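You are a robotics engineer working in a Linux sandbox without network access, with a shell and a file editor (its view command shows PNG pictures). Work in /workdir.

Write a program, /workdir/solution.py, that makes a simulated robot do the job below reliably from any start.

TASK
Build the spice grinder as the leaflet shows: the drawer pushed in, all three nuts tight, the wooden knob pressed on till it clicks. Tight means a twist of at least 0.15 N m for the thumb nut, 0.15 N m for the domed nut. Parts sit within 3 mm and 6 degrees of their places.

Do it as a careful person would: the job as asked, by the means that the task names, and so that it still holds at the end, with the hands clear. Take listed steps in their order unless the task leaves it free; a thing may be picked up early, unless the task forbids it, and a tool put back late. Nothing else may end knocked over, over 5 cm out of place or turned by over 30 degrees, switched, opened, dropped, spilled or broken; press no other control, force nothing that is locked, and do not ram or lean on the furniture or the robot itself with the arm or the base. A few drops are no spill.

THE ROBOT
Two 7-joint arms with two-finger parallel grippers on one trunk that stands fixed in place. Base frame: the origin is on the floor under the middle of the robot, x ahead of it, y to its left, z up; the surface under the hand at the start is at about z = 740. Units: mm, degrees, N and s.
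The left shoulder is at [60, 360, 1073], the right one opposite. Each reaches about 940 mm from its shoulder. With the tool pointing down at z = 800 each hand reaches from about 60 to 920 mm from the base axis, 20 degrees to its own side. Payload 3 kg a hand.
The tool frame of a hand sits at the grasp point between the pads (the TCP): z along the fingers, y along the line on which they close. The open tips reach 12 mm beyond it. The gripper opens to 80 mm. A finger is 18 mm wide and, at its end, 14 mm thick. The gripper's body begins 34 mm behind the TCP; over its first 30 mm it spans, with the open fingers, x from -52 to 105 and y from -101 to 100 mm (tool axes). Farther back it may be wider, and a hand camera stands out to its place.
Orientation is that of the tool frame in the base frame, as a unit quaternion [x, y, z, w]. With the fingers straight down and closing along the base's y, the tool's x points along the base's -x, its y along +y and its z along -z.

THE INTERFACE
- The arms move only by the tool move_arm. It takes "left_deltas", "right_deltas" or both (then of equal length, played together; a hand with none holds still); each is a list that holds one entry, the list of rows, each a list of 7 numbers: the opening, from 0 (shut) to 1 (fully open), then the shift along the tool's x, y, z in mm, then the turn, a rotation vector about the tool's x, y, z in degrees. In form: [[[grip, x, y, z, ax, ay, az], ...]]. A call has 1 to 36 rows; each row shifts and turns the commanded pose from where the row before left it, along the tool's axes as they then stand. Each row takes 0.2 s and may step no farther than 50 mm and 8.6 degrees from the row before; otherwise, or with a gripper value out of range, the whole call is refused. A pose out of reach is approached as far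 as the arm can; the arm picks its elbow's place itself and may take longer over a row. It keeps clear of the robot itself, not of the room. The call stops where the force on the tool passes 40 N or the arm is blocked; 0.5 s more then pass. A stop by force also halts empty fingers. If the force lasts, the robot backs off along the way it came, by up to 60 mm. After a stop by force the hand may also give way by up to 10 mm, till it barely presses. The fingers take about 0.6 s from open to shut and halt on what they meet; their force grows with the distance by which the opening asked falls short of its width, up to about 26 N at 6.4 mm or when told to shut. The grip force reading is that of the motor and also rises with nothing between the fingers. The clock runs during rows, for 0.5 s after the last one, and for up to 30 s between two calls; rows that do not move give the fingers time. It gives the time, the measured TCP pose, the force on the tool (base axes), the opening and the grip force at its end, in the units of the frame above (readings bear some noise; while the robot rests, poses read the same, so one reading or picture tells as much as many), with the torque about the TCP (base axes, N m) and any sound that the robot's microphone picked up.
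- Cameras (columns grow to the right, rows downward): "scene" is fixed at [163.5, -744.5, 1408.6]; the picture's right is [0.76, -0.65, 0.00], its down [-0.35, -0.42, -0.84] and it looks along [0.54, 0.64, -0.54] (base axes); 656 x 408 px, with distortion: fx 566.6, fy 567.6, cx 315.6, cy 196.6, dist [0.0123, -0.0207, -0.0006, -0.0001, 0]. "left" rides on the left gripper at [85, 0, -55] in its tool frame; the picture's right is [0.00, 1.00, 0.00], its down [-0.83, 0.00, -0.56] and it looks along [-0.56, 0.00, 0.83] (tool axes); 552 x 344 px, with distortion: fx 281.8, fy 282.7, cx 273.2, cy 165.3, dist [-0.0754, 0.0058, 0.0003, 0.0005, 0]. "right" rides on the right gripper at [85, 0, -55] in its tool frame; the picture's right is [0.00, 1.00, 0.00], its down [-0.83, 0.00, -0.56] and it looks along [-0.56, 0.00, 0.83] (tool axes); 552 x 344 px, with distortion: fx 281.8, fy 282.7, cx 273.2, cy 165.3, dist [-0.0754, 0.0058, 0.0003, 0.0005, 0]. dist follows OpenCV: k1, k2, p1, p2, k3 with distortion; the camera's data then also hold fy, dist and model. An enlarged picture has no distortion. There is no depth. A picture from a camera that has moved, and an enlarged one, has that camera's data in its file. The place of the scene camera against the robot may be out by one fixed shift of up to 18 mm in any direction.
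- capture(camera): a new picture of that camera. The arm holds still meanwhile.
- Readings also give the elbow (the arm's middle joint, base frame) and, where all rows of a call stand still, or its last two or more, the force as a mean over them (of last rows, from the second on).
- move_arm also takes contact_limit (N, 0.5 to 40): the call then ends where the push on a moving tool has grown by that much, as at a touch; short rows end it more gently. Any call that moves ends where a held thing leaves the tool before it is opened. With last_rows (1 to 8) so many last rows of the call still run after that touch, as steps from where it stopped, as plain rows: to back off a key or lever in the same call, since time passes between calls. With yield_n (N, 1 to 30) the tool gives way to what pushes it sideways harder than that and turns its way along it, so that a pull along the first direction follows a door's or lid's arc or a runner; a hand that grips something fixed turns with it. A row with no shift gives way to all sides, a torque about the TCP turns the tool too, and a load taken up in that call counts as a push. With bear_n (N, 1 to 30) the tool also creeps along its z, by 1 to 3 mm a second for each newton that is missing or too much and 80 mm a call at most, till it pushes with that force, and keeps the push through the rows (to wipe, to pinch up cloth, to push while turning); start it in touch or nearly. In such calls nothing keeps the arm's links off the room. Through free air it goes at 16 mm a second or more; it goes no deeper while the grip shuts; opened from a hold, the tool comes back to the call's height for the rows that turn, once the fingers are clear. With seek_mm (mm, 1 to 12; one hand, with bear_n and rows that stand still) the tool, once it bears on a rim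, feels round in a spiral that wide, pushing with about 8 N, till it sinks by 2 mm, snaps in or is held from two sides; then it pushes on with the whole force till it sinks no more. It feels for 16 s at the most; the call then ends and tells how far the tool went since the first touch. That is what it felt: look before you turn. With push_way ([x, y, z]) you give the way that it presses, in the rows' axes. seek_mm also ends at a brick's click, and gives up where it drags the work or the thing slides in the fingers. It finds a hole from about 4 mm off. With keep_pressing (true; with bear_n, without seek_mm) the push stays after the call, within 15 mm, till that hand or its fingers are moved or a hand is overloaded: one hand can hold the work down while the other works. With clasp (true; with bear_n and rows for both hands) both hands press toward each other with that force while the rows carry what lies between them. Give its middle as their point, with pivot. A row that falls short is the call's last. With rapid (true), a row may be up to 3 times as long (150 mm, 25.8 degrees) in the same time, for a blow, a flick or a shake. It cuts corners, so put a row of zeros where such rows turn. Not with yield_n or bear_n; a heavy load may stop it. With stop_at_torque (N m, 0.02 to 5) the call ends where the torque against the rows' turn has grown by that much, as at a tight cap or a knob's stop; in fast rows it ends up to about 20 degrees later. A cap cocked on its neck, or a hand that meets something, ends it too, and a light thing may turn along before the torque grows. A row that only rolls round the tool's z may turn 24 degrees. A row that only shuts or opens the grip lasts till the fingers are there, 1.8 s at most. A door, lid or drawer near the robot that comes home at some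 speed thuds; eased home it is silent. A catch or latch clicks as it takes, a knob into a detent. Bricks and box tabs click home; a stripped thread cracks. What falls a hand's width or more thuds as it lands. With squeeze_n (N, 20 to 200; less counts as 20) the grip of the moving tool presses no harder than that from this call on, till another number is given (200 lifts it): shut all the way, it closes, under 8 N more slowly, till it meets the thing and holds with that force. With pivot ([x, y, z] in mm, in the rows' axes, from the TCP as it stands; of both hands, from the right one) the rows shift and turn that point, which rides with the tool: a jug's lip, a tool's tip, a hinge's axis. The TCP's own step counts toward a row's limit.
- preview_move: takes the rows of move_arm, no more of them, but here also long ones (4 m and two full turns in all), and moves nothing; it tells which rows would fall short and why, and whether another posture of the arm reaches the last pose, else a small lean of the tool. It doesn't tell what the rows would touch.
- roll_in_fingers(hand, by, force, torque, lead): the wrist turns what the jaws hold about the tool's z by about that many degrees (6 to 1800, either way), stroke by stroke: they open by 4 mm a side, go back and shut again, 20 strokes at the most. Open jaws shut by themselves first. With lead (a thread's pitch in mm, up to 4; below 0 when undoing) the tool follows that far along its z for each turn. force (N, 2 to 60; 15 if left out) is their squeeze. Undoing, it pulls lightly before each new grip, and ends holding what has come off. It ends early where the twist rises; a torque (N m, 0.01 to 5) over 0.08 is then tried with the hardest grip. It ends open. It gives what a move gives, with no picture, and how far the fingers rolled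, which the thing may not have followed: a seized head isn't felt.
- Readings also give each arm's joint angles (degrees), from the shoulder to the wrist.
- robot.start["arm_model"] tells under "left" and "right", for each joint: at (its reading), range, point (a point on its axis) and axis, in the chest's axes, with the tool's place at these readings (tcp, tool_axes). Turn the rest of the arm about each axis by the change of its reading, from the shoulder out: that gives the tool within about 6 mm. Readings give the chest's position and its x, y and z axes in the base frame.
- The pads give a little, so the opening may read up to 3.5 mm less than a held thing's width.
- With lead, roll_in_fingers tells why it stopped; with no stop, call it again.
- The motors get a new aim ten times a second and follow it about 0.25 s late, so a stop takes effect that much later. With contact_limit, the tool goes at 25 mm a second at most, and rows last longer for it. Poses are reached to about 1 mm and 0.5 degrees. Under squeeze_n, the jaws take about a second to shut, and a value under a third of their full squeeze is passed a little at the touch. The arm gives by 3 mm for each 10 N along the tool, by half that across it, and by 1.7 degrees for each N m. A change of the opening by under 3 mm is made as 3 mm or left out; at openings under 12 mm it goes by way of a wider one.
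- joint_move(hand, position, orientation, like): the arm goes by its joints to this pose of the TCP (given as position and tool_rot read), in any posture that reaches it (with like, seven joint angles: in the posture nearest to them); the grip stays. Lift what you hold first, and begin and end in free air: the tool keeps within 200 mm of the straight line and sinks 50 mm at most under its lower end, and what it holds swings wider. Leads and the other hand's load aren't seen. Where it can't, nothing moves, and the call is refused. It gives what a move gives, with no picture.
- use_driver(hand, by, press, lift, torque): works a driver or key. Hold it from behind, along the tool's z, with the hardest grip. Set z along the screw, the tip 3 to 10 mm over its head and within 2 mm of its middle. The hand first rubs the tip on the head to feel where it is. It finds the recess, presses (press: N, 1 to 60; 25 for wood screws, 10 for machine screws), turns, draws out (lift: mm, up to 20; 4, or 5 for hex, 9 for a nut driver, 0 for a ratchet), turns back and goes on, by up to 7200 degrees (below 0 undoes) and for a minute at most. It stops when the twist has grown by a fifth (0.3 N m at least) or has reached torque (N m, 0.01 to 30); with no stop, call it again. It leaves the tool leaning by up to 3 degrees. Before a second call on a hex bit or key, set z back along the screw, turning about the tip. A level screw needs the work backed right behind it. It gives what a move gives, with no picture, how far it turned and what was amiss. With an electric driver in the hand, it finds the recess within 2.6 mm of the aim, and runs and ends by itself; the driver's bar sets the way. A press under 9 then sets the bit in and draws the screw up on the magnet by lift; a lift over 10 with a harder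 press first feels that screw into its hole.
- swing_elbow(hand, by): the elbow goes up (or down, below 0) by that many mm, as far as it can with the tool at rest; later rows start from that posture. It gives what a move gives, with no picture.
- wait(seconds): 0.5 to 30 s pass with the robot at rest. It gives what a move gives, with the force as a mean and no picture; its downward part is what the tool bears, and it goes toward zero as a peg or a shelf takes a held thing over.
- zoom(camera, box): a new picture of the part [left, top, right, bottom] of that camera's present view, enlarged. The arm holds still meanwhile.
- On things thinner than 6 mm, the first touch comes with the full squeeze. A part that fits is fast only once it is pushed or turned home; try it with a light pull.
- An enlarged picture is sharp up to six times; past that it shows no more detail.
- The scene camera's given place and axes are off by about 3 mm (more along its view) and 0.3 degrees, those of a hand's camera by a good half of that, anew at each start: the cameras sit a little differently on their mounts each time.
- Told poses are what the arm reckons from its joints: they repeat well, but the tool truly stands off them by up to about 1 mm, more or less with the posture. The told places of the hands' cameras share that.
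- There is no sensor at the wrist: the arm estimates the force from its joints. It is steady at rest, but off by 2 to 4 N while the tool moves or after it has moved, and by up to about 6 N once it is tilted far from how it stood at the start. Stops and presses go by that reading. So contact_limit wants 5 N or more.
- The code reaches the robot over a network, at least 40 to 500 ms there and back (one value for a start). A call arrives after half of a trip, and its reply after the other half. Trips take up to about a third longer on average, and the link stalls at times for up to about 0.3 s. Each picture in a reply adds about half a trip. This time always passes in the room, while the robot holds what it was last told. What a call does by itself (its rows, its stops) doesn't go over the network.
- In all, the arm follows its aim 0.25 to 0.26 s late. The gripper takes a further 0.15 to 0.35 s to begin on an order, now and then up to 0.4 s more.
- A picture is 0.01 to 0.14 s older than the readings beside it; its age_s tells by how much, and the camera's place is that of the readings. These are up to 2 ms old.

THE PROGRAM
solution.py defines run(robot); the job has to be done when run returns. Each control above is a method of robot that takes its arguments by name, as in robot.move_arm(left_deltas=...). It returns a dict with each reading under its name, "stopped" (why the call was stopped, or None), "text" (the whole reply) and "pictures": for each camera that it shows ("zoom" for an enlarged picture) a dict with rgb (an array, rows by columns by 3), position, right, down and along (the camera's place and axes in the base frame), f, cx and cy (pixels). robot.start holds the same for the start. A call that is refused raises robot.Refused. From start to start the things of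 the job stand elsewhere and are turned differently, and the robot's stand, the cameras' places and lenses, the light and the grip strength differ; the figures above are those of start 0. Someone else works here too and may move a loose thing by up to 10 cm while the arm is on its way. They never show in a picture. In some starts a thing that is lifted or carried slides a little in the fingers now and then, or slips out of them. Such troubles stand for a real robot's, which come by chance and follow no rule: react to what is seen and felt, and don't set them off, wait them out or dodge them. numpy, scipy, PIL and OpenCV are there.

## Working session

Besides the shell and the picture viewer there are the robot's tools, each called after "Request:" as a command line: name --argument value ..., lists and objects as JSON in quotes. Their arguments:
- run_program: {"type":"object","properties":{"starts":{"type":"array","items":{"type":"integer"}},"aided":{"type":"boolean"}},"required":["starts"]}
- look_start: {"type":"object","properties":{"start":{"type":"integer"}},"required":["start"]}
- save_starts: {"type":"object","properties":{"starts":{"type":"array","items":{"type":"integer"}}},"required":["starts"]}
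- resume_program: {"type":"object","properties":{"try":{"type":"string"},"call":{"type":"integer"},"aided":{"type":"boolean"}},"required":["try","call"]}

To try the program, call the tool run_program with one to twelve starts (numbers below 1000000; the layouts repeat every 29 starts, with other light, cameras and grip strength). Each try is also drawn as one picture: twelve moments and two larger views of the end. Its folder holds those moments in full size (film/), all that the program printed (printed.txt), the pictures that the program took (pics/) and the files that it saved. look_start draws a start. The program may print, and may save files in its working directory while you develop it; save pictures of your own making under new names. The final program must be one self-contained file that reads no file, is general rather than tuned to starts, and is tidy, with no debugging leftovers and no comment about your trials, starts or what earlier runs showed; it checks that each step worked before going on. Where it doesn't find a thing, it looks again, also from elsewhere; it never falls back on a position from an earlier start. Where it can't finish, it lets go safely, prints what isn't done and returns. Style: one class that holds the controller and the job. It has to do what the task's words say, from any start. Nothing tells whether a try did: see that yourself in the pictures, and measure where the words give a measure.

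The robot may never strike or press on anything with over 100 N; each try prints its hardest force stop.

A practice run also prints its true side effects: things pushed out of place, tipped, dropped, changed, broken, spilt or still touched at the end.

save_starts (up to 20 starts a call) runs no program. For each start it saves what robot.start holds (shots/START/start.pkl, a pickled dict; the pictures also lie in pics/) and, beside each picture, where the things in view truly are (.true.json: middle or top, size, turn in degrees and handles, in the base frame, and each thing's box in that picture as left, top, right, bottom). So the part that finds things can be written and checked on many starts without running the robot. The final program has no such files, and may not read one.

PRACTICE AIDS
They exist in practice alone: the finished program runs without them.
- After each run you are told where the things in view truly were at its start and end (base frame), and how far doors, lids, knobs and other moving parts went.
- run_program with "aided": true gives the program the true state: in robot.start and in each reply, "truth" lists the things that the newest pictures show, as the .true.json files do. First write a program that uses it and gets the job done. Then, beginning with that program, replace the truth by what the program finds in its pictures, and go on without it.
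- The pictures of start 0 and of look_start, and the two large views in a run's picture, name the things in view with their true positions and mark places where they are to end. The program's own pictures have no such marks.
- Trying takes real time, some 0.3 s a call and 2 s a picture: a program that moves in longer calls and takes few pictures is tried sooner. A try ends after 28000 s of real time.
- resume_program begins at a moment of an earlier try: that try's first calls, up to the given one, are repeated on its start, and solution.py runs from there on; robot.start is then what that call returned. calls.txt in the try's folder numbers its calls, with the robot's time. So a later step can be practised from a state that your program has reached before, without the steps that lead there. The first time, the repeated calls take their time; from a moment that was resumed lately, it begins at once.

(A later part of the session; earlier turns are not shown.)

```bash
cd /workdir && cp -r src src_v8 && cat src/70_job.py | sed -n 1,460p
```

```text
    def check_neighbours(self, name, view):
        """Stop if something that should show near a part is gone from its place."""
        for other in self.loose:
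            if norm(self.loose[other][:2, 3] - self.loose[name][:2, 3]) < 170:
                solids = placed(SOLIDS[other], self.loose[other])
                colour = main_colour(solids)
                points = np.vstack([surface_points(s, 2) for s in solids if s["colour"] == colour])
                votes = colour_votes([view], colour, points, self.solids())
                if len(votes) > 0.15 * len(points) and votes.mean() < 0.15:
                    raise RuntimeError(f"the {other} has been moved")

    # ------------------------------------------------------------ taking and putting down

    def pick(self, name, hand, way):
        self.make_way(hand, *HANDS)
        self.opening[hand] = way["opening"]
        before = self.loose[name] @ way["taken"] @ shift(z=-45)
        self.wanted, self.approach = name, (hand, self.loose[name] @ way["taken"])
        above = np.linspace(at_height(before, HIGH), before, 5)
        above = above[np.argmax(np.minimum(solve_arm(self.arms[hand], above)[1], 4))]
        self.travel(hand, above, floor=above[2, 3])
        self.check_neighbours(name, self.look(hand))
        self.travel(hand, before, floor=0)
        self.relocate(name, self.look_at(hand, name))
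        grasp = self.loose[name] @ way["taken"]
        self.close_in(hand, grasp)
        self.set_opening(hand, 0)
        if not way["least"] < self.gap(hand) < way["width"] + min(4.0, way["width"] / 2):
            self.set_opening(hand, way["opening"])
            self.withdraw(hand, 45)
            raise RuntimeError(f"the fingers missed the {name}")
        self.load = dict(hand=hand, name=name, grasp=way["grasp"], width=self.gap(hand), stops=0)
        if name != "case":
            self.move(hand, raised(self.tool(hand), 18), step=6)

    def let_go(self):
        """Open the fingers and draw them back; returns where the part was left."""
        hand, name = self.load["hand"], self.load["name"]
        pose = self.pose_of(name)
        self.set_opening(hand, self.gap(hand) + 9)
        self.load, self.loose[name] = None, pose
        self.withdraw(hand, 45)
        return pose

    def put_down(self, goal):
        """Set the part in hand on the table; one that is not upright may roll or topple."""
        hand, name = self.load["hand"], self.load["name"]
        self.travel(hand, raised(goal, 18) @ self.load["grasp"], floor=0)
        depth = 2 if self.check_load() else 18
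        self.settle(hand, raised(goal, 12) @ self.load["grasp"])
        tips = lowest(finger_solids(self.gap(hand) + 9), [goal @ self.load["grasp"]])[0]
        self.move(hand, raised(goal, max(-depth, 0.5 - tips)) @ self.load["grasp"], step=3, contact_limit=6)
        left = self.let_go()
        if tilt_of(goal) < 1:
            self.loose[name] = on_table(*left[:2, 3], yaw_of(left))
        else:
            self.loose[name] = settled(name, goal)
            self.review(name)

    def slide_case(self, goal):
        """The case is too heavy to hang from its rim, so it is drawn over the table."""
        hand = self.load["hand"]
        grasp = self.load["grasp"] = inv(self.loose["case"]) @ self.tool(hand)
        path = [pose @ grasp for pose in [self.loose["case"], *table_path(self.loose["case"], goal, 6, 2.5)]]
        arrived = self.follow(hand, [raised(pose, 5) for pose in path] + [raised(path[-1], 2), path[-1]])
        self.let_go()
        self.check_case(hand, slewed=True)
        if not arrived:
            raise RuntimeError("the case was held up on its way")

    def push_case(self, hand, push, goal):
        """With parts on it the case has no rim to hold, so open fingers push it by a wall."""
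        self.make_way(hand, *HANDS)
        self.opening[hand] = 80.0
        self.approach = hand, self.loose["case"] @ push
        self.travel(hand, self.loose["case"] @ push @ shift(z=-45))
        self.close_in(hand, self.loose["case"] @ push)
        way = (goal - self.loose["case"])[:2, 3]
        self.move(hand, shift(*10 * way / norm(way)) @ goal @ push, step=5, contact_limit=30)
        self.loose["case"] = on_table(*(self.tool(hand) @ inv(push))[:2, 3], yaw_of(goal))
        self.withdraw(hand, 45)
        self.stand_by(hand)
        self.survey()

    def drag(self, name, hand, touch, way):
        """Press on a part with shut fingers, and draw it over the table."""
        self.make_way(hand, *HANDS)
        self.opening[hand], self.wanted, self.approach = 0.0, name, (hand, touch)
        self.travel(hand, raised(touch, 20))
        self.move(hand, raised(touch, -3), step=3, contact_limit=6)
        start = self.tool(hand)
        self.bear_down(hand, [start] * 3 + between(start, shift(*way) @ start, 5), 10)
        self.move(hand, raised(self.tool(hand), 40), step=10)
        self.set_opening(hand, 80)
        self.loose[name] = shift(*way) @ self.loose[name]
        self.review(name)

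    # ------------------------------------------------------------ thinking ahead

    def kept_free(self, case, lane):
        """The room that is needed to bring the case to a pose, and to work on it there."""
        rooms = placed([CASE_ROOM, *DRAWER_ROOM] if lane else [CASE_ROOM], case)
        return rooms + [room for pose in table_path(self.loose["case"], case, 25, 12)
                        for room in placed([SLIDING_ROOM], pose)]

    def free_places(self, name, case, lying=False):
        """Spots where a part is handy and in no one's way, each as poses with their costs."""
        own, points = cloud(name), self.points(name)
        middle = (own[:, :2].min(axis=0) + own[:, :2].max(axis=0)) / 2
        radius = norm(own[:, :2] - middle, axis=1).max()
        if lying:
            radius = max(radius, np.ptp(own[:, 2]) / 2) + 15
        spots = np.array([(x, y, TABLE_Z + np.ptp(own[:, 2]))
                          for x in range(440, 741, 20) for y in range(-440, 441, 20)])
        gaps = [cKDTree(points[points[:, 2] > TABLE_Z + z, :2]).query(spots[:, :2])[0] - margin
                for z, margin in ((-5, 25), (35, 45))]
        gaps += [distance_to(room, carry(inv(room["frame"]), spots))
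                 for room in self.kept_free(case, "drawer" not in self.fitted)]
        free = np.min(gaps, axis=0) - radius
        costs = (norm(spots - self.pose_of(name)[:3, 3], axis=1) / 80 + np.abs(spots[:, 1]) / 200
                 + np.maximum(0, 35 - free) / 6)
        yaws = (-45, 0, 45, 135, 180, 225)
        if is_round(name) or name == "drawer":
            yaws = range(0, 360, 30) if is_round(name) else range(-135, -44, 30)
        chosen = []
        for k in np.argsort(costs):
            if free[k] > 0 and all(norm(spots[k] - spots[other]) > 60 for other in chosen):
                chosen.append(k)
        origin = np.eye(4) if lying else shift(*-middle)
        return [[(on_table(*spots[k, :2], yaw) @ origin, costs[k]) for yaw in yaws] for k in chosen]

    def covered(self, name):
        """Whether another part lies on a part; where the crank overlaps one, it is the crank."""
        lifted = raised(self.loose[name], 7)
        points = self.points(name, *self.fitted, "case", "rest")
        return name != "crank" and clearances(SOLIDS[name], [lifted], points)[0] < -0.5

    def neighbour(self, name):
        """The nearest small part beside a given one."""
        own = cKDTree(carry(self.loose[name], cloud(name)))
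        gaps = {other: own.query(carry(pose, cloud(other)))[0].min()
                for other, pose in self.loose.items() if other in SEATS and other != name}
        if min(gaps.values(), default=np.inf) > 90:
            raise RuntimeError(f"the {name} is out of reach")
        return min(gaps, key=gaps.get)

    @contextlib.contextmanager
    def imagined(self):
        """Moves that are thought out in here leave the known places as they were."""
        saved = dict(self.loose), dict(self.fitted), self.reserve
        try:
            yield
        finally:
            self.loose, self.fitted, self.reserve = saved

    def seats(self, name):
        """The poses in the case's frame in which a part may be fitted."""
        if name == "crank":
            return self.crank_seats()
        seat = levelled(self.fitted["crank"] @ shift(THROW, 0, 8)) if name == "knob" else SEATS[name][0]
        if name == "drawer":
            return [seat @ shift(y=-48)]
        return [seat @ turn(z=yaw) for yaw in range(0, 360, 15 if is_round(name) else 180)]

    def plan_fitting(self, name):
        return self.plan(name, [(self.loose["case"] @ seat, 0) for seat in self.seats(name)], "fit")

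    def places_aside(self, name, case):
        return [place for spot in self.free_places(name, case)[:8] for place in spot]

    def places_to_fit_from(self, name, case):
        places = []
        for spot in self.free_places(name, case):
            for group in [spot] if is_round(name) else [[place] for place in spot]:
                with self.imagined():
                    self.loose[name] = group[0][0]
                    places += group if self.plan_fitting(name) else []
            if len(places) >= 5 * len(spot):
                break
        return places

    def places_to_lie(self, name, case, ways):
        """Places to let a tipped part go at. One that stays tipped is best taken by its top."""
        places = []
        for spot, lie in itertools.product(self.free_places(name, case, True)[:5], ways):
            tilt, rest = tilt_of(lie), tilt_of(settled(name, lie))
            for place, cost in spot:
                top = carry(place, (120, 0, 0)) - case[:3, 3]
                awkward = 5 + rest / 12 + 3 * place[0, 0] + max(0, 230 - norm(top)) / 8
                places.append((place @ lie, cost + abs(tilt - rest) / 4 + awkward * (rest > 1)))
        return places

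    def think_move(self, name, places, case, may_clear=True):
        """Moves that bring a part to one of places(name, case), after what hems it in.

        A tipped part that cannot be stood up there is stood up part way, or else brought nearer.
        """
        moves, pose = [], self.loose[name]
        for _ in range(3 if may_clear else 1):
            choice = self.plan(name, places(name, case), "move")
            for ways, purpose in ((better_lies(name, pose), "move"), ([resting(name, tilt_of(pose))], "fetch")
                                  ) if may_tip(name) and is_tipped(pose) else ():
                choice = choice or self.plan(name, self.places_to_lie(name, case, ways), purpose)
            if choice:
                self.loose[name] = settled(name, choice[2])
                return moves + [(name, *choice)]
            if may_clear:
                moves += self.think_move(self.neighbour(name), self.places_aside, case, False)
        raise RuntimeError(f"the {name} cannot be taken")

    def think_slide(self, station):
        """Moves that bring the case to a station, changing the hold where one won't do."""
        path, moves = [self.loose["case"], *table_path(self.loose["case"], station, 25, 8)], []
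        while len(path) > 1:
            points, options = self.points("case"), []
            for _, takers in self.takers("case", holds("case", path[0], "move")):
                for cost, hand, way in takers:
                    costs = self.strain(hand, [p @ way["taken"] for p in path], way["opening"], points)
                    count = np.argmax(np.append(costs, np.inf))
                    options.append((cost + costs[:count].max(initial=0) - 30 * count, count, hand, way))
            _, count, hand, way = min(options, key=lambda option: option[0], default=[0] * 4)
            if count < 2 or len(moves) > 2:
                raise RuntimeError("the case cannot be brought there")
            path = path[count - 1:]
            self.loose["case"] = path[0]
            moves.append(("case", hand, way, path[0]))
        return moves

    def think_push(self, station):
        """The move that pushes the case straight to a station."""
        case = on_table(*self.loose["case"][:2, 3], yaw_of(station))
        x, y, _ = carry(inv(case), station[:3, 3])
        side = round(np.degrees(np.arctan2(y, x))) % 360
        pushes = [turn(z=side) @ shift(-WALLS[side] - 4, 0, height) @ DOWN @ turn(y=-lean) @ shift(9, 0, -12)
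                  for lean, height in ((32, 30), (48, 55))]
        costs = 0
        for pose in [case, *table_path(case, station, 40, 90)]:
            self.loose["case"] = pose
            costs = np.maximum(costs, [self.strain(hand, [pose @ push for push in pushes], 80, self.points())
                                       for hand in HANDS])
        if costs.min() == np.inf:
            raise RuntimeError("the case cannot be pushed there")
        hand, push = np.unravel_index(costs.argmin(), costs.shape)
        return [("case", HANDS[hand], pushes[push], station)]

    def think_drag(self, name):
        """The hand, its pose and the way for dragging a part to where it can be taken."""
        pose, points = self.loose[name], self.points(name)
        own, others = carry(pose, cloud(name)), cKDTree(points[points[:, 2] < TABLE_Z + 50, :2])
        stances = [turn(z=heading) @ DOWN @ turn(y=lean) @ shift(9 * np.sign(lean), 0, -12)
                   for heading in range(0, 360, 30) for lean in (-20, 20, 40, 55)]
        for length, angle in itertools.product(range(50, 201, 50), range(0, 360, 30)):
            way = carry(turn(z=angle), (length, 0, 0))
            steps = np.linspace(0, way, length // 10 + 1)
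            if others.query((own + steps[1:, None])[..., :2])[0].min() < 4 or (own + way)[:, 0].min() < 390:
                continue
            aim = own.mean(axis=0) + 30 * UP - 4 * way / length
            touches = shift(*own[np.argmin(norm(own - aim, axis=1))]) @ stances
            costs = np.array([sum(self.strain(hand, [shift(*step) @ touch for touch in touches], 0, points)
                                  for step in steps[::5]) for hand in HANDS])
            with self.imagined(), contextlib.suppress(RuntimeError):
                self.loose[name] = shift(*way) @ pose
                if costs.min() < np.inf and self.think_fitting(name):
                    hand, touch = np.unravel_index(costs.argmin(), costs.shape)
                    return HANDS[hand], touches[touch], way
        raise RuntimeError(f"the {name} is out of reach")

    def think_fitting(self, name):
        """The moves that make a part ready to be fitted, and the plan for fitting it."""
        moves = []
        for _ in range(6):
            choice = self.plan_fitting(name)
            if choice:
                return moves, choice
            moves += self.think_move(name, self.places_to_fit_from, self.loose["case"])
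        raise RuntimeError(f"no hold was found for the {name}")

    def carry_out(self, moves):
        """Make moves, up to one whose outcome calls for a new plan."""
        for name, hand, way, goal in moves:
            if name == "case" and self.fitted:
                self.push_case(hand, way, goal)
                return
            self.pick(name, hand, way)
            (self.slide_case if name == "case" else self.put_down)(goal)
            if tilt_of(goal) > 1:
                return

    def make_ready(self, name):
        """Bring a part to where it can be fitted from; returns the hand, hold and seat for that."""
        for _ in range(9):
            try:
                with self.imagined():
                    moves, (hand, way, goal) = self.think_fitting(name)
            except RuntimeError:
                self.set_free(name)
                continue
            if not moves:
                return hand, way, inv(self.loose["case"]) @ goal
            self.carry_out(moves)
        raise RuntimeError(f"the {name} cannot be made ready")

    def set_free(self, name):
        """Where no hand can get round a part, move the case away from it, or else drag the part."""
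        try:
            moves = self.think_station()
        except RuntimeError:
            self.drag(name, *self.think_drag(name))
        else:
            self.carry_out(moves)

    def take(self, name):
        """Pick a part up in a hold that can fit it; returns the seat that it is to go to."""
        hand, way, seat = self.make_ready(name)
        self.pick(name, hand, way)
        return seat

    def in_the_way(self, case):
        """The things that would hinder bringing the case to a pose, or the work there.

        A case that is pushed straight needs no more room than it passes over.
        """
        names, drawer = [], self.loose.keys() & {"drawer"}
        for lane, group in ((False, drawer), (bool(drawer), self.loose.keys() - {"case", "drawer"})):
            points = {name: carry(self.loose[name], cloud(name)[::9]) for name in group}
            owners = np.repeat(list(points), [len(own) for own in points.values()])
            points = np.vstack([np.zeros((0, 3)), *points.values()])
            slack = 7 * (case is self.loose["case"])
            if self.fitted:
                slack = np.where(np.isin(owners, list(SEATS)), 17, 6)[:, None]
            for room in self.kept_free(case, lane)[bool(self.fitted):]:
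                names += owners[inside(room, carry(inv(room["frame"]), points), slack)].tolist()
        return sorted(set(names))

    def stations(self):
        """Poses for the case, handiest first, each with the parts that lie in its way."""
        now = self.loose["case"]
        if self.fitted:
            poses = [on_table(*carry(now @ turn(z=side), (way, 0, 0))[:2], yaw_of(now))
                     for side in WALLS for way in (45, 85, 125, 165, 205)]
            poses = [pose for pose in poses if 490 < pose[0, 3] < 745 and abs(pose[1, 3]) < 220]
        else:
            poses = [on_table(x, y, yaw) for x, y, yaw in itertools.product(
                range(560, 701, 20), range(-80, 101, 20), range(-195, 16, 15))]
        if 550 < now[0, 3] < 710 and abs(now[1, 3]) < 110 and now[1, 0] < 0.4:
            poses.append(now)
        options = []
        for pose in poses:
            names = self.in_the_way(pose)
            if not {"leaflet", "rest"} & set(names):
                cost = (7 * len(names) + 10 * (pose is not now) + norm(pose[:2, 3] - now[:2, 3]) / 80
                        + norm(pose[:2, 3] - (610, 0)) / 20 + abs(wrap(yaw_of(pose) + 90)) / 100
                        + abs(wrap(yaw_of(pose) - yaw_of(now))) / 60)
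                options.append((cost, pose, names))
        tried = []
        for _, pose, names in sorted(options, key=lambda option: option[0]):
            if all(norm((inv(pose) @ other - np.eye(4)) @ (0, 80, 0, 1)) > 35 for other in tried):
                tried.append(pose)
                yield pose, names

    def rehearse(self, reserve):
        """Think the building through; returns the first part that could not be fitted.

        The forearms are to keep some reserve from things meanwhile.
        """
        self.reserve = reserve
        for name in [name for name in SEATS if name not in self.fitted]:
            try:
                self.think_fitting(name)
            except RuntimeError:
                return name
            self.fitted[name] = SEATS[name][0]
            del self.loose[name]
        return None

    def think_station(self):
        """Moves that bring the case where the hands can work, and parts where they can get them."""
        stations = list(itertools.islice(self.stations(), 40))
        for reserve, (station, first) in [*zip([25] * 12, stations), *zip([0] * 40, stations)]:
            first = list(first)
            while len(set(first)) == len(first):
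                with self.imagined():
                    try:
                        moves = [move for name in first
                                 for move in self.think_move(name, self.places_aside, station)]
                        if station is not self.loose["case"]:
                            moves += (self.think_push if self.fitted else self.think_slide)(station)
                    except RuntimeError:
                        break
                    first.append(self.rehearse(reserve))
                if first[-1] is None:
                    return moves
        raise RuntimeError("there is no room to work on the case")

    # ------------------------------------------------------------ the steps

    def station_case(self):
        for _ in range(8):
            moves = self.think_station()
            if not moves:
                return
            self.carry_out(moves)

    def check_case(self, hand, slewed=False):
        """Measure the case from where a hand is, which may have slewed it; returns the view."""
        view, case, grip = self.look(hand), self.loose["case"], shift(*self.tool(hand)[:3, 3])
        guesses = [grip @ turn(z=angle) @ inv(grip) @ on_table(*case[:2, 3], yaw_of(case))
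                   for angle in (sorted(range(-18, 19, 3), key=abs) if slewed else (0,))]
        case = self.measure("case", [view], (2, 2, 1, 0.25, 0.25, 1), 6 + 3 * slewed, guesses)
        if case is None:
            raise RuntimeError("the case is not where it was")
        self.loose["case"] = case
        return view

    def check_hold(self):
        """Stop if the part in hand has shifted; it is then taken to hang lower than it did."""
        if not self.check_load():
            self.load["grasp"] = self.load["grasp"] @ shift(z=-12)
            raise RuntimeError(f"the {self.load['name']} has shifted in the fingers")

    def aim(self, name, seat):
        """Measure the case and the part in hand; returns the pose the part is to reach."""
        hand = self.load["hand"]
        view = self.check_case(hand)
        self.check_hold()
        goal = self.loose["case"] @ seat
        if name in GUIDES:
            guide, point = GUIDES[name]
            if name == "knob" and not self.find_crank([view, self.look_at(hand, guide)]):
                raise RuntimeError("the crank is not seen")
            close = self.look(hand, carry(self.pose_of(guide) @ shift(*point), SURROUNDINGS))
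            pose = self.measure(guide, [view, close], (0.4, 0.4, 0.5, 0.3, 0.3, 0.5), 3)
            goal[:2, 3] = carry(self.pose_of(guide) if pose is None else pose, point)[:2]
        return goal

    def bear_down(self, hand, poses, force, **options):
        """Move through poses while pressing straight down."""
        down = [float(value) for value in -self.tool(hand)[2, :3]]
        self.follow(hand, poses, bear_n=force, push_way=down, **options)

    def lower(self, name, seat, slack):
        """Lower the part in hand on to its seat, until it is no more than slack above it."""
        hand, entry = self.load["hand"], SEATS[name][1] - seat[2, 3]
        top = self.points(*self.loose.keys() - {"case"}, name)[:, 2].max() - TABLE_Z - seat[2, 3]
        goal = self.loose["case"] @ seat
        self.travel(hand, raised(goal, max(top, entry) + 12) @ self.load["grasp"], floor=0)
        if top > entry + 10:
            goal = self.aim(name, seat)
            self.settle(hand, raised(goal, top + 8) @ self.load["grasp"])

        def left():
            return self.pose_of(name)[2, 3] - goal[2, 3]

        def astray():
            return norm(self.pose_of(name)[:2, 3] - goal[:2, 3]) > 4

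        # The knob would tip in the fingers if it were dragged about, so it is set down anew.
        for x, y in PECKS if name == "knob" else [(0, 0)] * 3:
            for _ in range(3):
                self.move(hand, raised(goal, entry + 8) @ self.load["grasp"], step=10)
```

```bash
cd /workdir && cat src/70_job.py | sed -n 460,910p
```

```text
                self.move(hand, raised(goal, entry + 8) @ self.load["grasp"], step=10)
                goal = self.aim(name, seat)
                if not astray():
                    break
            grasp = self.load["grasp"] @ shift(x, y)
            self.settle(hand, raised(goal, entry + 2.5) @ grasp)
            depth = 6 if name == "knob" else 2
            if self.move(hand, raised(goal, -depth) @ grasp, step=3, contact_limit=6) and name == "knob":
                raise RuntimeError("the knob has not met its pin")
            for options in ({}, dict(seek_mm=4)):
                if left() > slack and name != "knob":
                    self.bear_down(hand, [self.tool(hand)] * 4, 9, **options)
                    self.check_load()
            if left() <= slack and astray():
                self.check_case(hand, slewed=True)
                goal = self.loose["case"] @ seat
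            if left() <= slack and not astray():
                return goal
            self.move(hand, raised(self.tool(hand), max(0, entry + 8 - left())), step=5)
        raise RuntimeError(f"the {name} does not go on")

    def find_crank(self, views):
        """Measure the crank on its shaft, where it swings freely and droops until it is clamped."""
        clamped = "domed nut" in self.fitted and self.seated("domed nut", SEATS["domed nut"][0])
        hub = self.loose["case"] @ SEATS["crank"][0] @ turn(z=yaw_of(self.fitted["crank"]))
        angles = (0,) if self.righted else (2.5, 0) if clamped else (13, 7, 1)
        droops = [shift(20) @ turn(y=angle) @ shift(-20) for angle in angles]
        arm, others = list(itertools.product(range(25, 97, 3), (-5, 0, 5), (8,))), self.solids("crank")

        def redness(yaw):
            votes = colour_votes(views, "red", carry(hub @ turn(z=yaw) @ droops[0], arm), others)
            return (votes - 0.4).sum() - abs(yaw) / 10

        from_above = views[0]["tool"][2, 2] < -0.8
        likeliest = max(range(-180, 180, 3), key=redness) if from_above else 0
        guesses = [hub @ turn(z=likeliest + yaw) @ droop
                   for yaw in ((0, -3, 3) if from_above else (0, -3, 3, -6, 6, -9, 9)) for droop in droops]
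        spread = (1, 1, 0.7, 0.8, 0.8, 2) if clamped else (0.6, 0.6, 1.5, 1, 1, 2)
        pose = self.measure("crank", views, spread, 7, guesses, least=0.33 if from_above else 0.15)
        if pose is not None:
            self.fitted["crank"] = inv(self.loose["case"]) @ pose
            if "knob" in self.fitted:
                self.fitted["knob"] = self.seats("knob")[0]
        return pose is not None

    def sighted(self, hand, name, slewed=False):
        """Measure the case and a part on it; tells whether the part was seen."""
        view, close = self.check_case(hand, slewed), self.look_at(hand, name)
        if name == "crank":
            return self.find_crank([view, close])
        pose = self.measure(name, [close], (0.6, 0.6, 3, 1, 1, 2), 7)
        if pose is not None:
            self.fitted[name] = inv(self.loose["case"]) @ pose
        return pose is not None

    def seated(self, name, seat, tolerance=2.5):
        error = inv(seat) @ self.fitted[name]
        play = 2 * (name in GUIDES)
        return max(abs(error[2, 3]), norm(error[:2, 3]) - play, tilt_of(error) / 2) < tolerance

    def confirm(self, hand, name, seat):
        """See that a part sits as it should when just put on; if not, it no longer counts as fitted."""
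        seat, tolerance = raised(seat, PROUD.get(name, 0)), 5.5 if name in PROUD else 2.5
        self.fitted[name] = seat
        seen = self.sighted(hand, name, slewed=True)
        if not (seen and self.seated(name, seat, 8 if name == "crank" else tolerance)):
            pose = self.loose["case"] @ self.fitted.pop(name)
            self.loose.update({name: pose} if seen else {})
            raise RuntimeError(f"the {name} is not seated")
        if name not in ("bridge", "crank"):
            self.fitted[name] = seat

    def leave(self, name, seat):
        """Let go of the part in hand, and see that it stays in its seat."""
        hand = self.load["hand"]
        self.let_go()
        del self.loose[name]
        self.confirm(hand, name, seat)

    def search_seat(self, name):
        """Look whether a part that got away has dropped into its seat."""
        seat = self.fitted[name] = self.seats(name)[0]
        poses = [shift(z=SEATS[name][1] - seat[2, 3] + 30) @ turn(z=a) @ DOWN for a in range(0, 360, 30)]
        try:
            hand, _ = self.reach_for(name, poses, 80, back=40)
        finally:
            pose = self.fitted.pop(name)
        self.confirm(hand, name, seat @ turn(z=yaw_of(inv(seat) @ pose)))
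        if name == "crank":
            self.loose[name] = self.loose["case"] @ self.fitted.pop(name)

    def fit_part(self, name):
        if name not in self.fitted:
            seat = self.take(name)
            self.lower(name, seat, PROUD.get(name, 0) + 3.5)
            self.leave(name, self.seats(name)[0] if name == "knob" else seat)

    def fit_drawer(self):
        (hand, way, _), seat = self.make_ready("drawer"), SEATS["drawer"][0]
        self.make_way(hand, *HANDS)
        self.travel(hand, self.loose["case"] @ seat @ shift(0, 20, 150) @ way["grasp"])
        self.check_case(hand)
        self.pick("drawer", hand, way)
        self.travel(hand, self.loose["case"] @ seat @ shift(0, -122, 10) @ self.load["grasp"], floor=0)
        for side, rise in itertools.product((1, -1), (1.2, 2.4, 0.2)):
            self.check_hold()
            goal = self.loose["case"] @ raised(seat, rise)
            self.insert_drawer(goal, side)
            if (inv(goal) @ self.pose_of("drawer"))[1, 3] > -47:
                self.let_go()
                self.fitted["drawer"] = inv(self.loose["case"]) @ self.loose.pop("drawer")
                return
            self.move(hand, goal @ shift(y=-114) @ self.load["grasp"], step=5)
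        raise RuntimeError("the drawer does not go in")

    def insert_drawer(self, goal, side):
        """Put one back corner into the opening, lean it on the wall, and swing the other one in."""
        hand, grasp, corner = self.load["hand"], self.load["grasp"], shift(41.5 * side, 62)
        stops = [goal @ shift(x * side, y, z) @ corner @ turn(z=yaw * side) @ inv(corner) @ grasp
                 for x, y, z, yaw in DRAWER_ENTRY]
        self.settle(hand, stops[0])
        path = [pose for a, b in zip(stops, stops[1:]) for pose in between(a, b, 2)]
        if self.follow(hand, path, contact_limit=12):
            self.move(hand, goal @ shift(y=-39) @ grasp, step=4, contact_limit=12, yield_n=3)

    def reach_for(self, name, poses, opening, hands=HANDS, twist=0, back=45):
        """Bring the handiest hand before one of some poses given in a fitted part's frame."""
        frame, points, options = levelled(self.pose_of(name)), self.points(name), []
        for hand in hands:
            costs = self.strain(hand, [frame @ pose for pose in poses], opening, points, twist)
            way = norm(self.tool(hand)[:3, 3] - frame[:3, 3]) / 100
            options.append((costs.min() + way, hand, np.argmin(costs)))
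        cost, hand, best = min(options)
        if cost == np.inf:
            raise RuntimeError(f"the {name} is out of reach")
        self.make_way(hand, *hands)
        self.opening[hand] = 80.0 if opening == 0 else opening
        self.approach = hand, frame @ poses[best]
        self.travel(hand, frame @ poses[best] @ shift(z=-back), floor=0)
        self.sighted(hand, name)
        pose = levelled(self.pose_of(name)) @ poses[best]
        if norm((pose - frame @ poses[best])[:3, 3]) > 20:
            raise RuntimeError(f"the {name} is not where it was")
        self.opening[hand] = opening
        return hand, pose

    def close_in(self, hand, pose):
        """Go the last stretch to a pose along the tool, feeling for anything in the way."""
        self.settle(hand, pose @ shift(z=-38))
        if not self.move(hand, pose, step=5, contact_limit=10):
            self.withdraw(hand, 45)
            raise RuntimeError(f"the {hand} hand met something")
        self.settle(hand, pose)

    def push_drawer(self):
        seat, touch = SEATS["drawer"][0], shift(0, -72, 30) @ turn(z=90) @ DOWN
        hand, before = self.reach_for("drawer", [shift(y=-18) @ touch], 0, back=140)
        home = self.loose["case"] @ seat @ touch
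        self.move(hand, raised(before, 38))
        self.close_in(hand, before)
        self.move(hand, home @ shift(x=-6), step=3, contact_limit=8)
        self.fitted["drawer"] = seat @ shift(y=min(0, -(inv(home) @ self.tool(hand))[0, 3]))
        self.move(hand, self.tool(hand) @ shift(x=12), step=6)
        self.opening[hand] = 80.0
        self.travel(hand, home @ shift(-40, 0, -140), floor=0)
        if not (self.sighted(hand, "drawer") and self.seated("drawer", seat)):
            raise RuntimeError("the drawer is not home")

    def touch(self, name, point):
        """Set shut fingers on a point of a fitted part; returns the hand."""
        poses = [shift(*point) @ turn(z=a) @ DOWN @ shift(z=-15) for a in range(0, 360, 15)]
        hand, over = self.reach_for(name, poses, 0)
        self.stay(hand)
        self.move(hand, over @ shift(z=-3), step=10)
        self.settle(hand, over)
        self.move(hand, over @ shift(z=15), step=2, contact_limit=6)
        return hand

    def stand_off(self, hand, name):
        """Lift shut fingers off a part; tells whether it is seen then."""
        self.withdraw(hand, 50)
        self.set_opening(hand, 80)
        return self.sighted(hand, name)

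    def press_bridge(self):
        """The bridge may wedge on its posts: bear on its ends in turn, the higher one first."""
        seat, bridge, felt = SEATS["bridge"][0], self.fitted["bridge"], []
        for side in np.array([1, -1] * 3) * (1 if bridge[2, 0] > 0 else -1):
            seen = carry(self.fitted["bridge"], [(-60, 0, 0), (60, 0, 0)])[:, 2].max()
            if seen < seat[2, 3] + 2 or len(felt) > 1 and max(felt[-2:]) < seat[2, 3] + 1.5:
                self.fitted["bridge"] = seat
                return
            hand = self.touch("bridge", (38 * side, 0, 8))
            self.bear_down(hand, [self.tool(hand)] * 6, 12)
            felt.append(self.tool(hand)[2, 3] - TABLE_Z - 20)
            self.stand_off(hand, "bridge")
        if abs(self.fitted["bridge"][2, 3] - seat[2, 3]) > 2.5:
            raise RuntimeError("the bridge does not come down")
        self.fitted["bridge"] = seat

    def reach_round(self, name, hands=HANDS, twist=0):
        """Put an open hand round a round part that is on the grinder; returns the hand."""
        height, width, _ = ROUND_HOLDS[name]
        poses = [shift(z=height + 2) @ turn(z=a) @ DOWN for a in range(0, 360, 15)]
        hand, grasp = self.reach_for(name, poses, width + 12, hands, twist)
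        self.close_in(hand, grasp)
        return hand

    def unwind(self, hand, room):
        """Roll the tool until the arm's last joint has some room to both of its ends."""
        low, high = self.arms[hand]["range"][6]
        for _ in range(3):
            wrist = self.reading[hand + "_joint angles"][6]
            angle = np.clip(wrist, low + room, high - room) - wrist
            if abs(angle) > 10:
                self.move(hand, self.tool(hand) @ turn(z=angle * wrist_sense(self.arms[hand])))

    def roll(self, hand, degrees):
        """Spin a nut down lightly, until the twist rises or it has gone so far."""
        reply = dict(stopped=None)
        while degrees > 60 and not reply["stopped"]:
            reply = self.call("roll_in_fingers", hand=hand, by=min(degrees, 1800), force=15,
                              torque=0.2, lead=1.0)
            degrees -= max(reply["fingers rolled"], 300)
        self.opening[hand] = self.gap(hand)
        self.unwind(hand, 85)

    def wring(self, hand):
        """Turn a nut with the hardest grip. It is tight once its corners push the jaws apart."""
        middle, opening = self.tool(hand), self.opening[hand]
        for _ in range(4):
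            self.move(hand, middle @ turn(z=-45))
            self.set_opening(hand, 0)
            gaps = []
            for _ in range(10):
                self.move(hand, self.tool(hand) @ turn(z=9))
                gaps.append(self.gap(hand))
                if gaps[-1] < opening / 2:
                    raise RuntimeError("the nut has rolled out of the fingers")
            self.set_opening(hand, opening)
            tight = np.max(gaps - np.minimum.accumulate(gaps)) > 0.55
            if tight:
                break
        self.move(hand, middle)
        return tight

    def tighten(self, name, hands=HANDS, turns=None):
        """Turn a nut tight, or just run it down by some turns."""
        hand, tight = self.reach_round(name, hands, twist=50), False
        for _ in range(1 if turns else 4):
            self.roll(hand, 360 * (turns or 9))
            tight = not turns and self.wring(hand)
            if tight:
                break
        self.withdraw(hand, 45)
        self.fitted[name] = shift(z=SEATS[name][0][2, 3] - self.fitted[name][2, 3]) @ self.fitted[name]
        seen = self.sighted(hand, name, slewed=True)
        if not turns and not (tight and seen and self.seated(name, SEATS[name][0])):
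            raise RuntimeError(f"the {name} is not tight")

    def crank_seats(self):
        """Seats in which one hand can hold the crank still while the other turns its nut."""
        case, points, options = self.loose["case"], self.points("crank"), []
        nut = [case @ shift(z=180) @ turn(z=a) @ DOWN for a in range(0, 360, 60)]
        for holder, turner, side in (("left", "right", 1), ("right", "left", -1)):
            yaws = np.arange(100, 171, 10)
            seats = [SEATS["crank"][0] @ turn(z=side * yaw - yaw_of(case)) for yaw in yaws]
            costs = self.strain(holder, [case @ seat @ CRANK_FORK for seat in seats], 30, points)
            costs += self.strain(turner, nut, 36, points).min() + np.abs(yaws - 130) / 10
            options += [(cost, seat) for cost, seat in zip(costs, seats) if cost < np.inf]
        return [seat for _, seat in sorted(options, key=lambda option: option[0])[:4]]

    def fit_crank(self):
        """Put the crank on the shaft, and twist it until it sinks over the square."""
        seat = self.take("crank")
        hand = self.load["hand"]
        goal = self.lower("crank", seat, 11.5)
        for _ in range(3):
            for angles in (range(0, 50, 2), range(48, -50, -2), range(-48, 1, 2)):
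                start = self.tool(hand) @ turn(z=-angles[0])
                self.bear_down(hand, [start @ turn(z=angle) for angle in angles], 5)
            if self.pose_of("crank")[2, 3] < goal[2, 3] + 3.5:
                return self.leave("crank", seat)
        raise RuntimeError("the crank does not sink over the square")

    def tighten_domed_nut(self):
        """One hand keeps the crank from turning while the other turns the nut."""
        holder = HANDS[int(self.pose_of("crank")[1, 0] < 0)]
        turner, = set(HANDS) - {holder}
        self.stand_by(*HANDS)
        fork = shift(z=SEATS["crank"][0][2, 3] - self.fitted["crank"][2, 3]) @ CRANK_FORK
        self.close_in(*self.reach_for("crank", [fork], 40, [holder]))
        self.set_opening(holder, 20)
        self.tighten("domed nut", [turner])
        self.fitted["crank"] = SEATS["crank"][0] @ turn(z=yaw_of(self.fitted["crank"]))
        self.stand_by(turner)
        self.set_opening(holder, 40)
        self.withdraw(holder, 60)
        self.stand_by(holder)

    def swing_crank(self, tolerance):
        """By its nut, turn the shaft until the crank points as the leaflet shows.

        The jaws line the nut up with its flats, so later grips keep to those of the first.
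        """
        for _ in range(7):
            poses = [shift(z=26) @ turn(z=self.flats + a) @ DOWN for a in range(0, 360, 30)]
            twist = min(70, abs(yaw_of(self.fitted["crank"])))
            hand, grasp = self.reach_for("crank", poses, 37, twist=twist)
            angle = np.clip(-yaw_of(self.fitted["crank"]), -70, 70)
            if abs(angle) < tolerance:
                return
            self.close_in(hand, grasp)
            self.set_opening(hand, 0)
            self.move(hand, self.tool(hand) @ turn(z=-angle))
            self.set_opening(hand, 37)
            self.withdraw(hand, 45)
            self.fitted["crank"] = turn(z=angle) @ self.fitted["crank"]
            if not self.sighted(hand, "crank"):
                raise RuntimeError("the crank is not seen")
            self.flats = heading_of(inv(self.pose_of("crank")) @ self.tool(hand))
        if abs(yaw_of(self.fitted["crank"])) > tolerance + 1:
            raise RuntimeError("the crank does not point the right way")

    def right_shaft(self):
        """Pressing the knob tips the shaft. Nudge it over by its nut, and ease it back upright."""
        poses = [shift(z=26) @ turn(z=a) @ DOWN for a in (90, 270)]
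        hand, around = self.reach_for("crank", poses, 37)
        self.close_in(hand, around)
        self.move(hand, shift(*-15 * self.pose_of("crank")[:2, 0]) @ around, step=2, contact_limit=9)
        self.move(hand, around, step=1)
        self.righted = True
        self.withdraw(hand, 45)
        if not self.sighted(hand, "crank"):
            raise RuntimeError("the crank is not seen")

    def fit_knob(self):
        """Set the knob on its pin, and bear on it with shut fingers until it clicks."""
        self.clicked &= "knob" in self.fitted
        self.fit_part("knob")
        hand = self.touch("knob", (0, 0, 37))
        for force in (14, 22, 30):
            if not self.clicked:
                self.bear_down(hand, [self.tool(hand)] * 8, force)
        if not self.clicked:
            self.move(hand, self.tool(hand) @ shift(z=18), step=0.6)
        self.stand_off(hand, "crank")
        seen = self.sighted(hand, "knob")
        if not (seen or self.clicked):
            del self.fitted["knob"]
        if not (seen and self.clicked and self.seated("knob", self.seats("knob")[0], 4)):
            raise RuntimeError("the knob has not clicked on")

    def steps(self):
        step = functools.partial
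        first, second = "first thumb nut", "second thumb nut"
        return [
            ("find", self.survey),
            ("case", self.station_case),
            ("drawer", self.fit_drawer),
            ("push", self.push_drawer),
            *[(name, step(self.fit_part, name)) for name in ("ring", "shaft", "hopper", "bridge")],
            ("seat bridge", self.press_bridge),
            (first, step(self.fit_part, first)),
            ("run down", step(self.tighten, first, turns=5.4)),
            (second, step(self.fit_part, second)),
            ("tighten second", step(self.tighten, second)),
            ("tighten first", step(self.tighten, first)),
            *[(name, step(self.fit_part, name)) for name in ("bushing", "collar")],
            ("crank", self.fit_crank),
            ("domed nut", step(self.fit_part, "domed nut")),
            ("tighten domed", self.tighten_domed_nut),
            ("swing", step(self.swing_crank, 5)),
            ("knob", self.fit_knob),
            ("right shaft", self.right_shaft),
            ("swing back", step(self.swing_crank, 1)),
        ]

    def clear_hands(self):
        """After trouble: draw both hands back, with what they hold unless that is caught fast."""
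        for hand in sorted(HANDS, key=lambda h: -self.tool(h)[2, 3]):
            if self.carried(hand) and self.load["stops"] > 1:
                name = self.load["name"]
                self.let_go()
                del self.loose[name]
            if self.carried(hand):
                self.move(hand, raised(self.tool(hand), 10), step=5)
                continue
            if self.tool(hand)[2, 3] < HIGH - 20:
                self.set_opening(hand, min(80, max(self.gap(hand), self.opening[hand]) + 9))
                self.withdraw(hand, 45)
            self.unwind(hand, 25)
            self.opening[hand] = 80.0
            try:
                self.stand_by(hand)
            except RuntimeError:
                self.escape(hand)

    def free_hands(self):
        """Draw the hands back, and put down what is still in one of them."""
        self.clear_hands()
        if self.load:
            hand, name, grasp = (self.load[key] for key in ("hand", "name", "grasp"))
            places = self.places_aside(name, self.loose["case"])
            if may_tip(name) and is_tipped(self.pose_of(name)):
                places += self.places_to_lie(name, self.loose["case"], [lie for lie, _ in lies(name)])
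            if not places:
                raise RuntimeError(f"there is no room for the {name}")
            costs = self.strain(hand, [raised(place, 4) @ grasp for place, _ in places],
                                self.gap(hand) + 9, self.points(name)) + [cost for _, cost in places]
            self.put_down(places[np.argmin(costs)][0])

    def recover(self):
        self.free_hands()
        self.survey()
        name = self.wanted
        if name in self.loose and may_tip(name) and self.loose[name][2, 3] < TABLE_Z + 60:
            self.review(name)

    def attempt(self, label, step):
        self.headroom = 0
        for tries in range(8):
            self.lenient = tries % 4 > 1
            try:
                if tries:
                    self.recover()
                step()
                return True
            except Exception as trouble:
                print(f"{label}: {trouble}")
                self.mishaps += [self.approach] if self.approach else []
                self.approach = None
        return False

    def build(self):
        steps = self.steps()
        while steps and self.attempt(*steps[0]):
            del steps[0]
        self.attempt("let go", self.free_hands)
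        for hand in HANDS:
                self.stand_by(hand)
        print("Not done: " + ", ".join(label for label, _ in steps) if steps else "The grinder is built.")


def run(robot):
    GrinderBuilder(robot).build()
```

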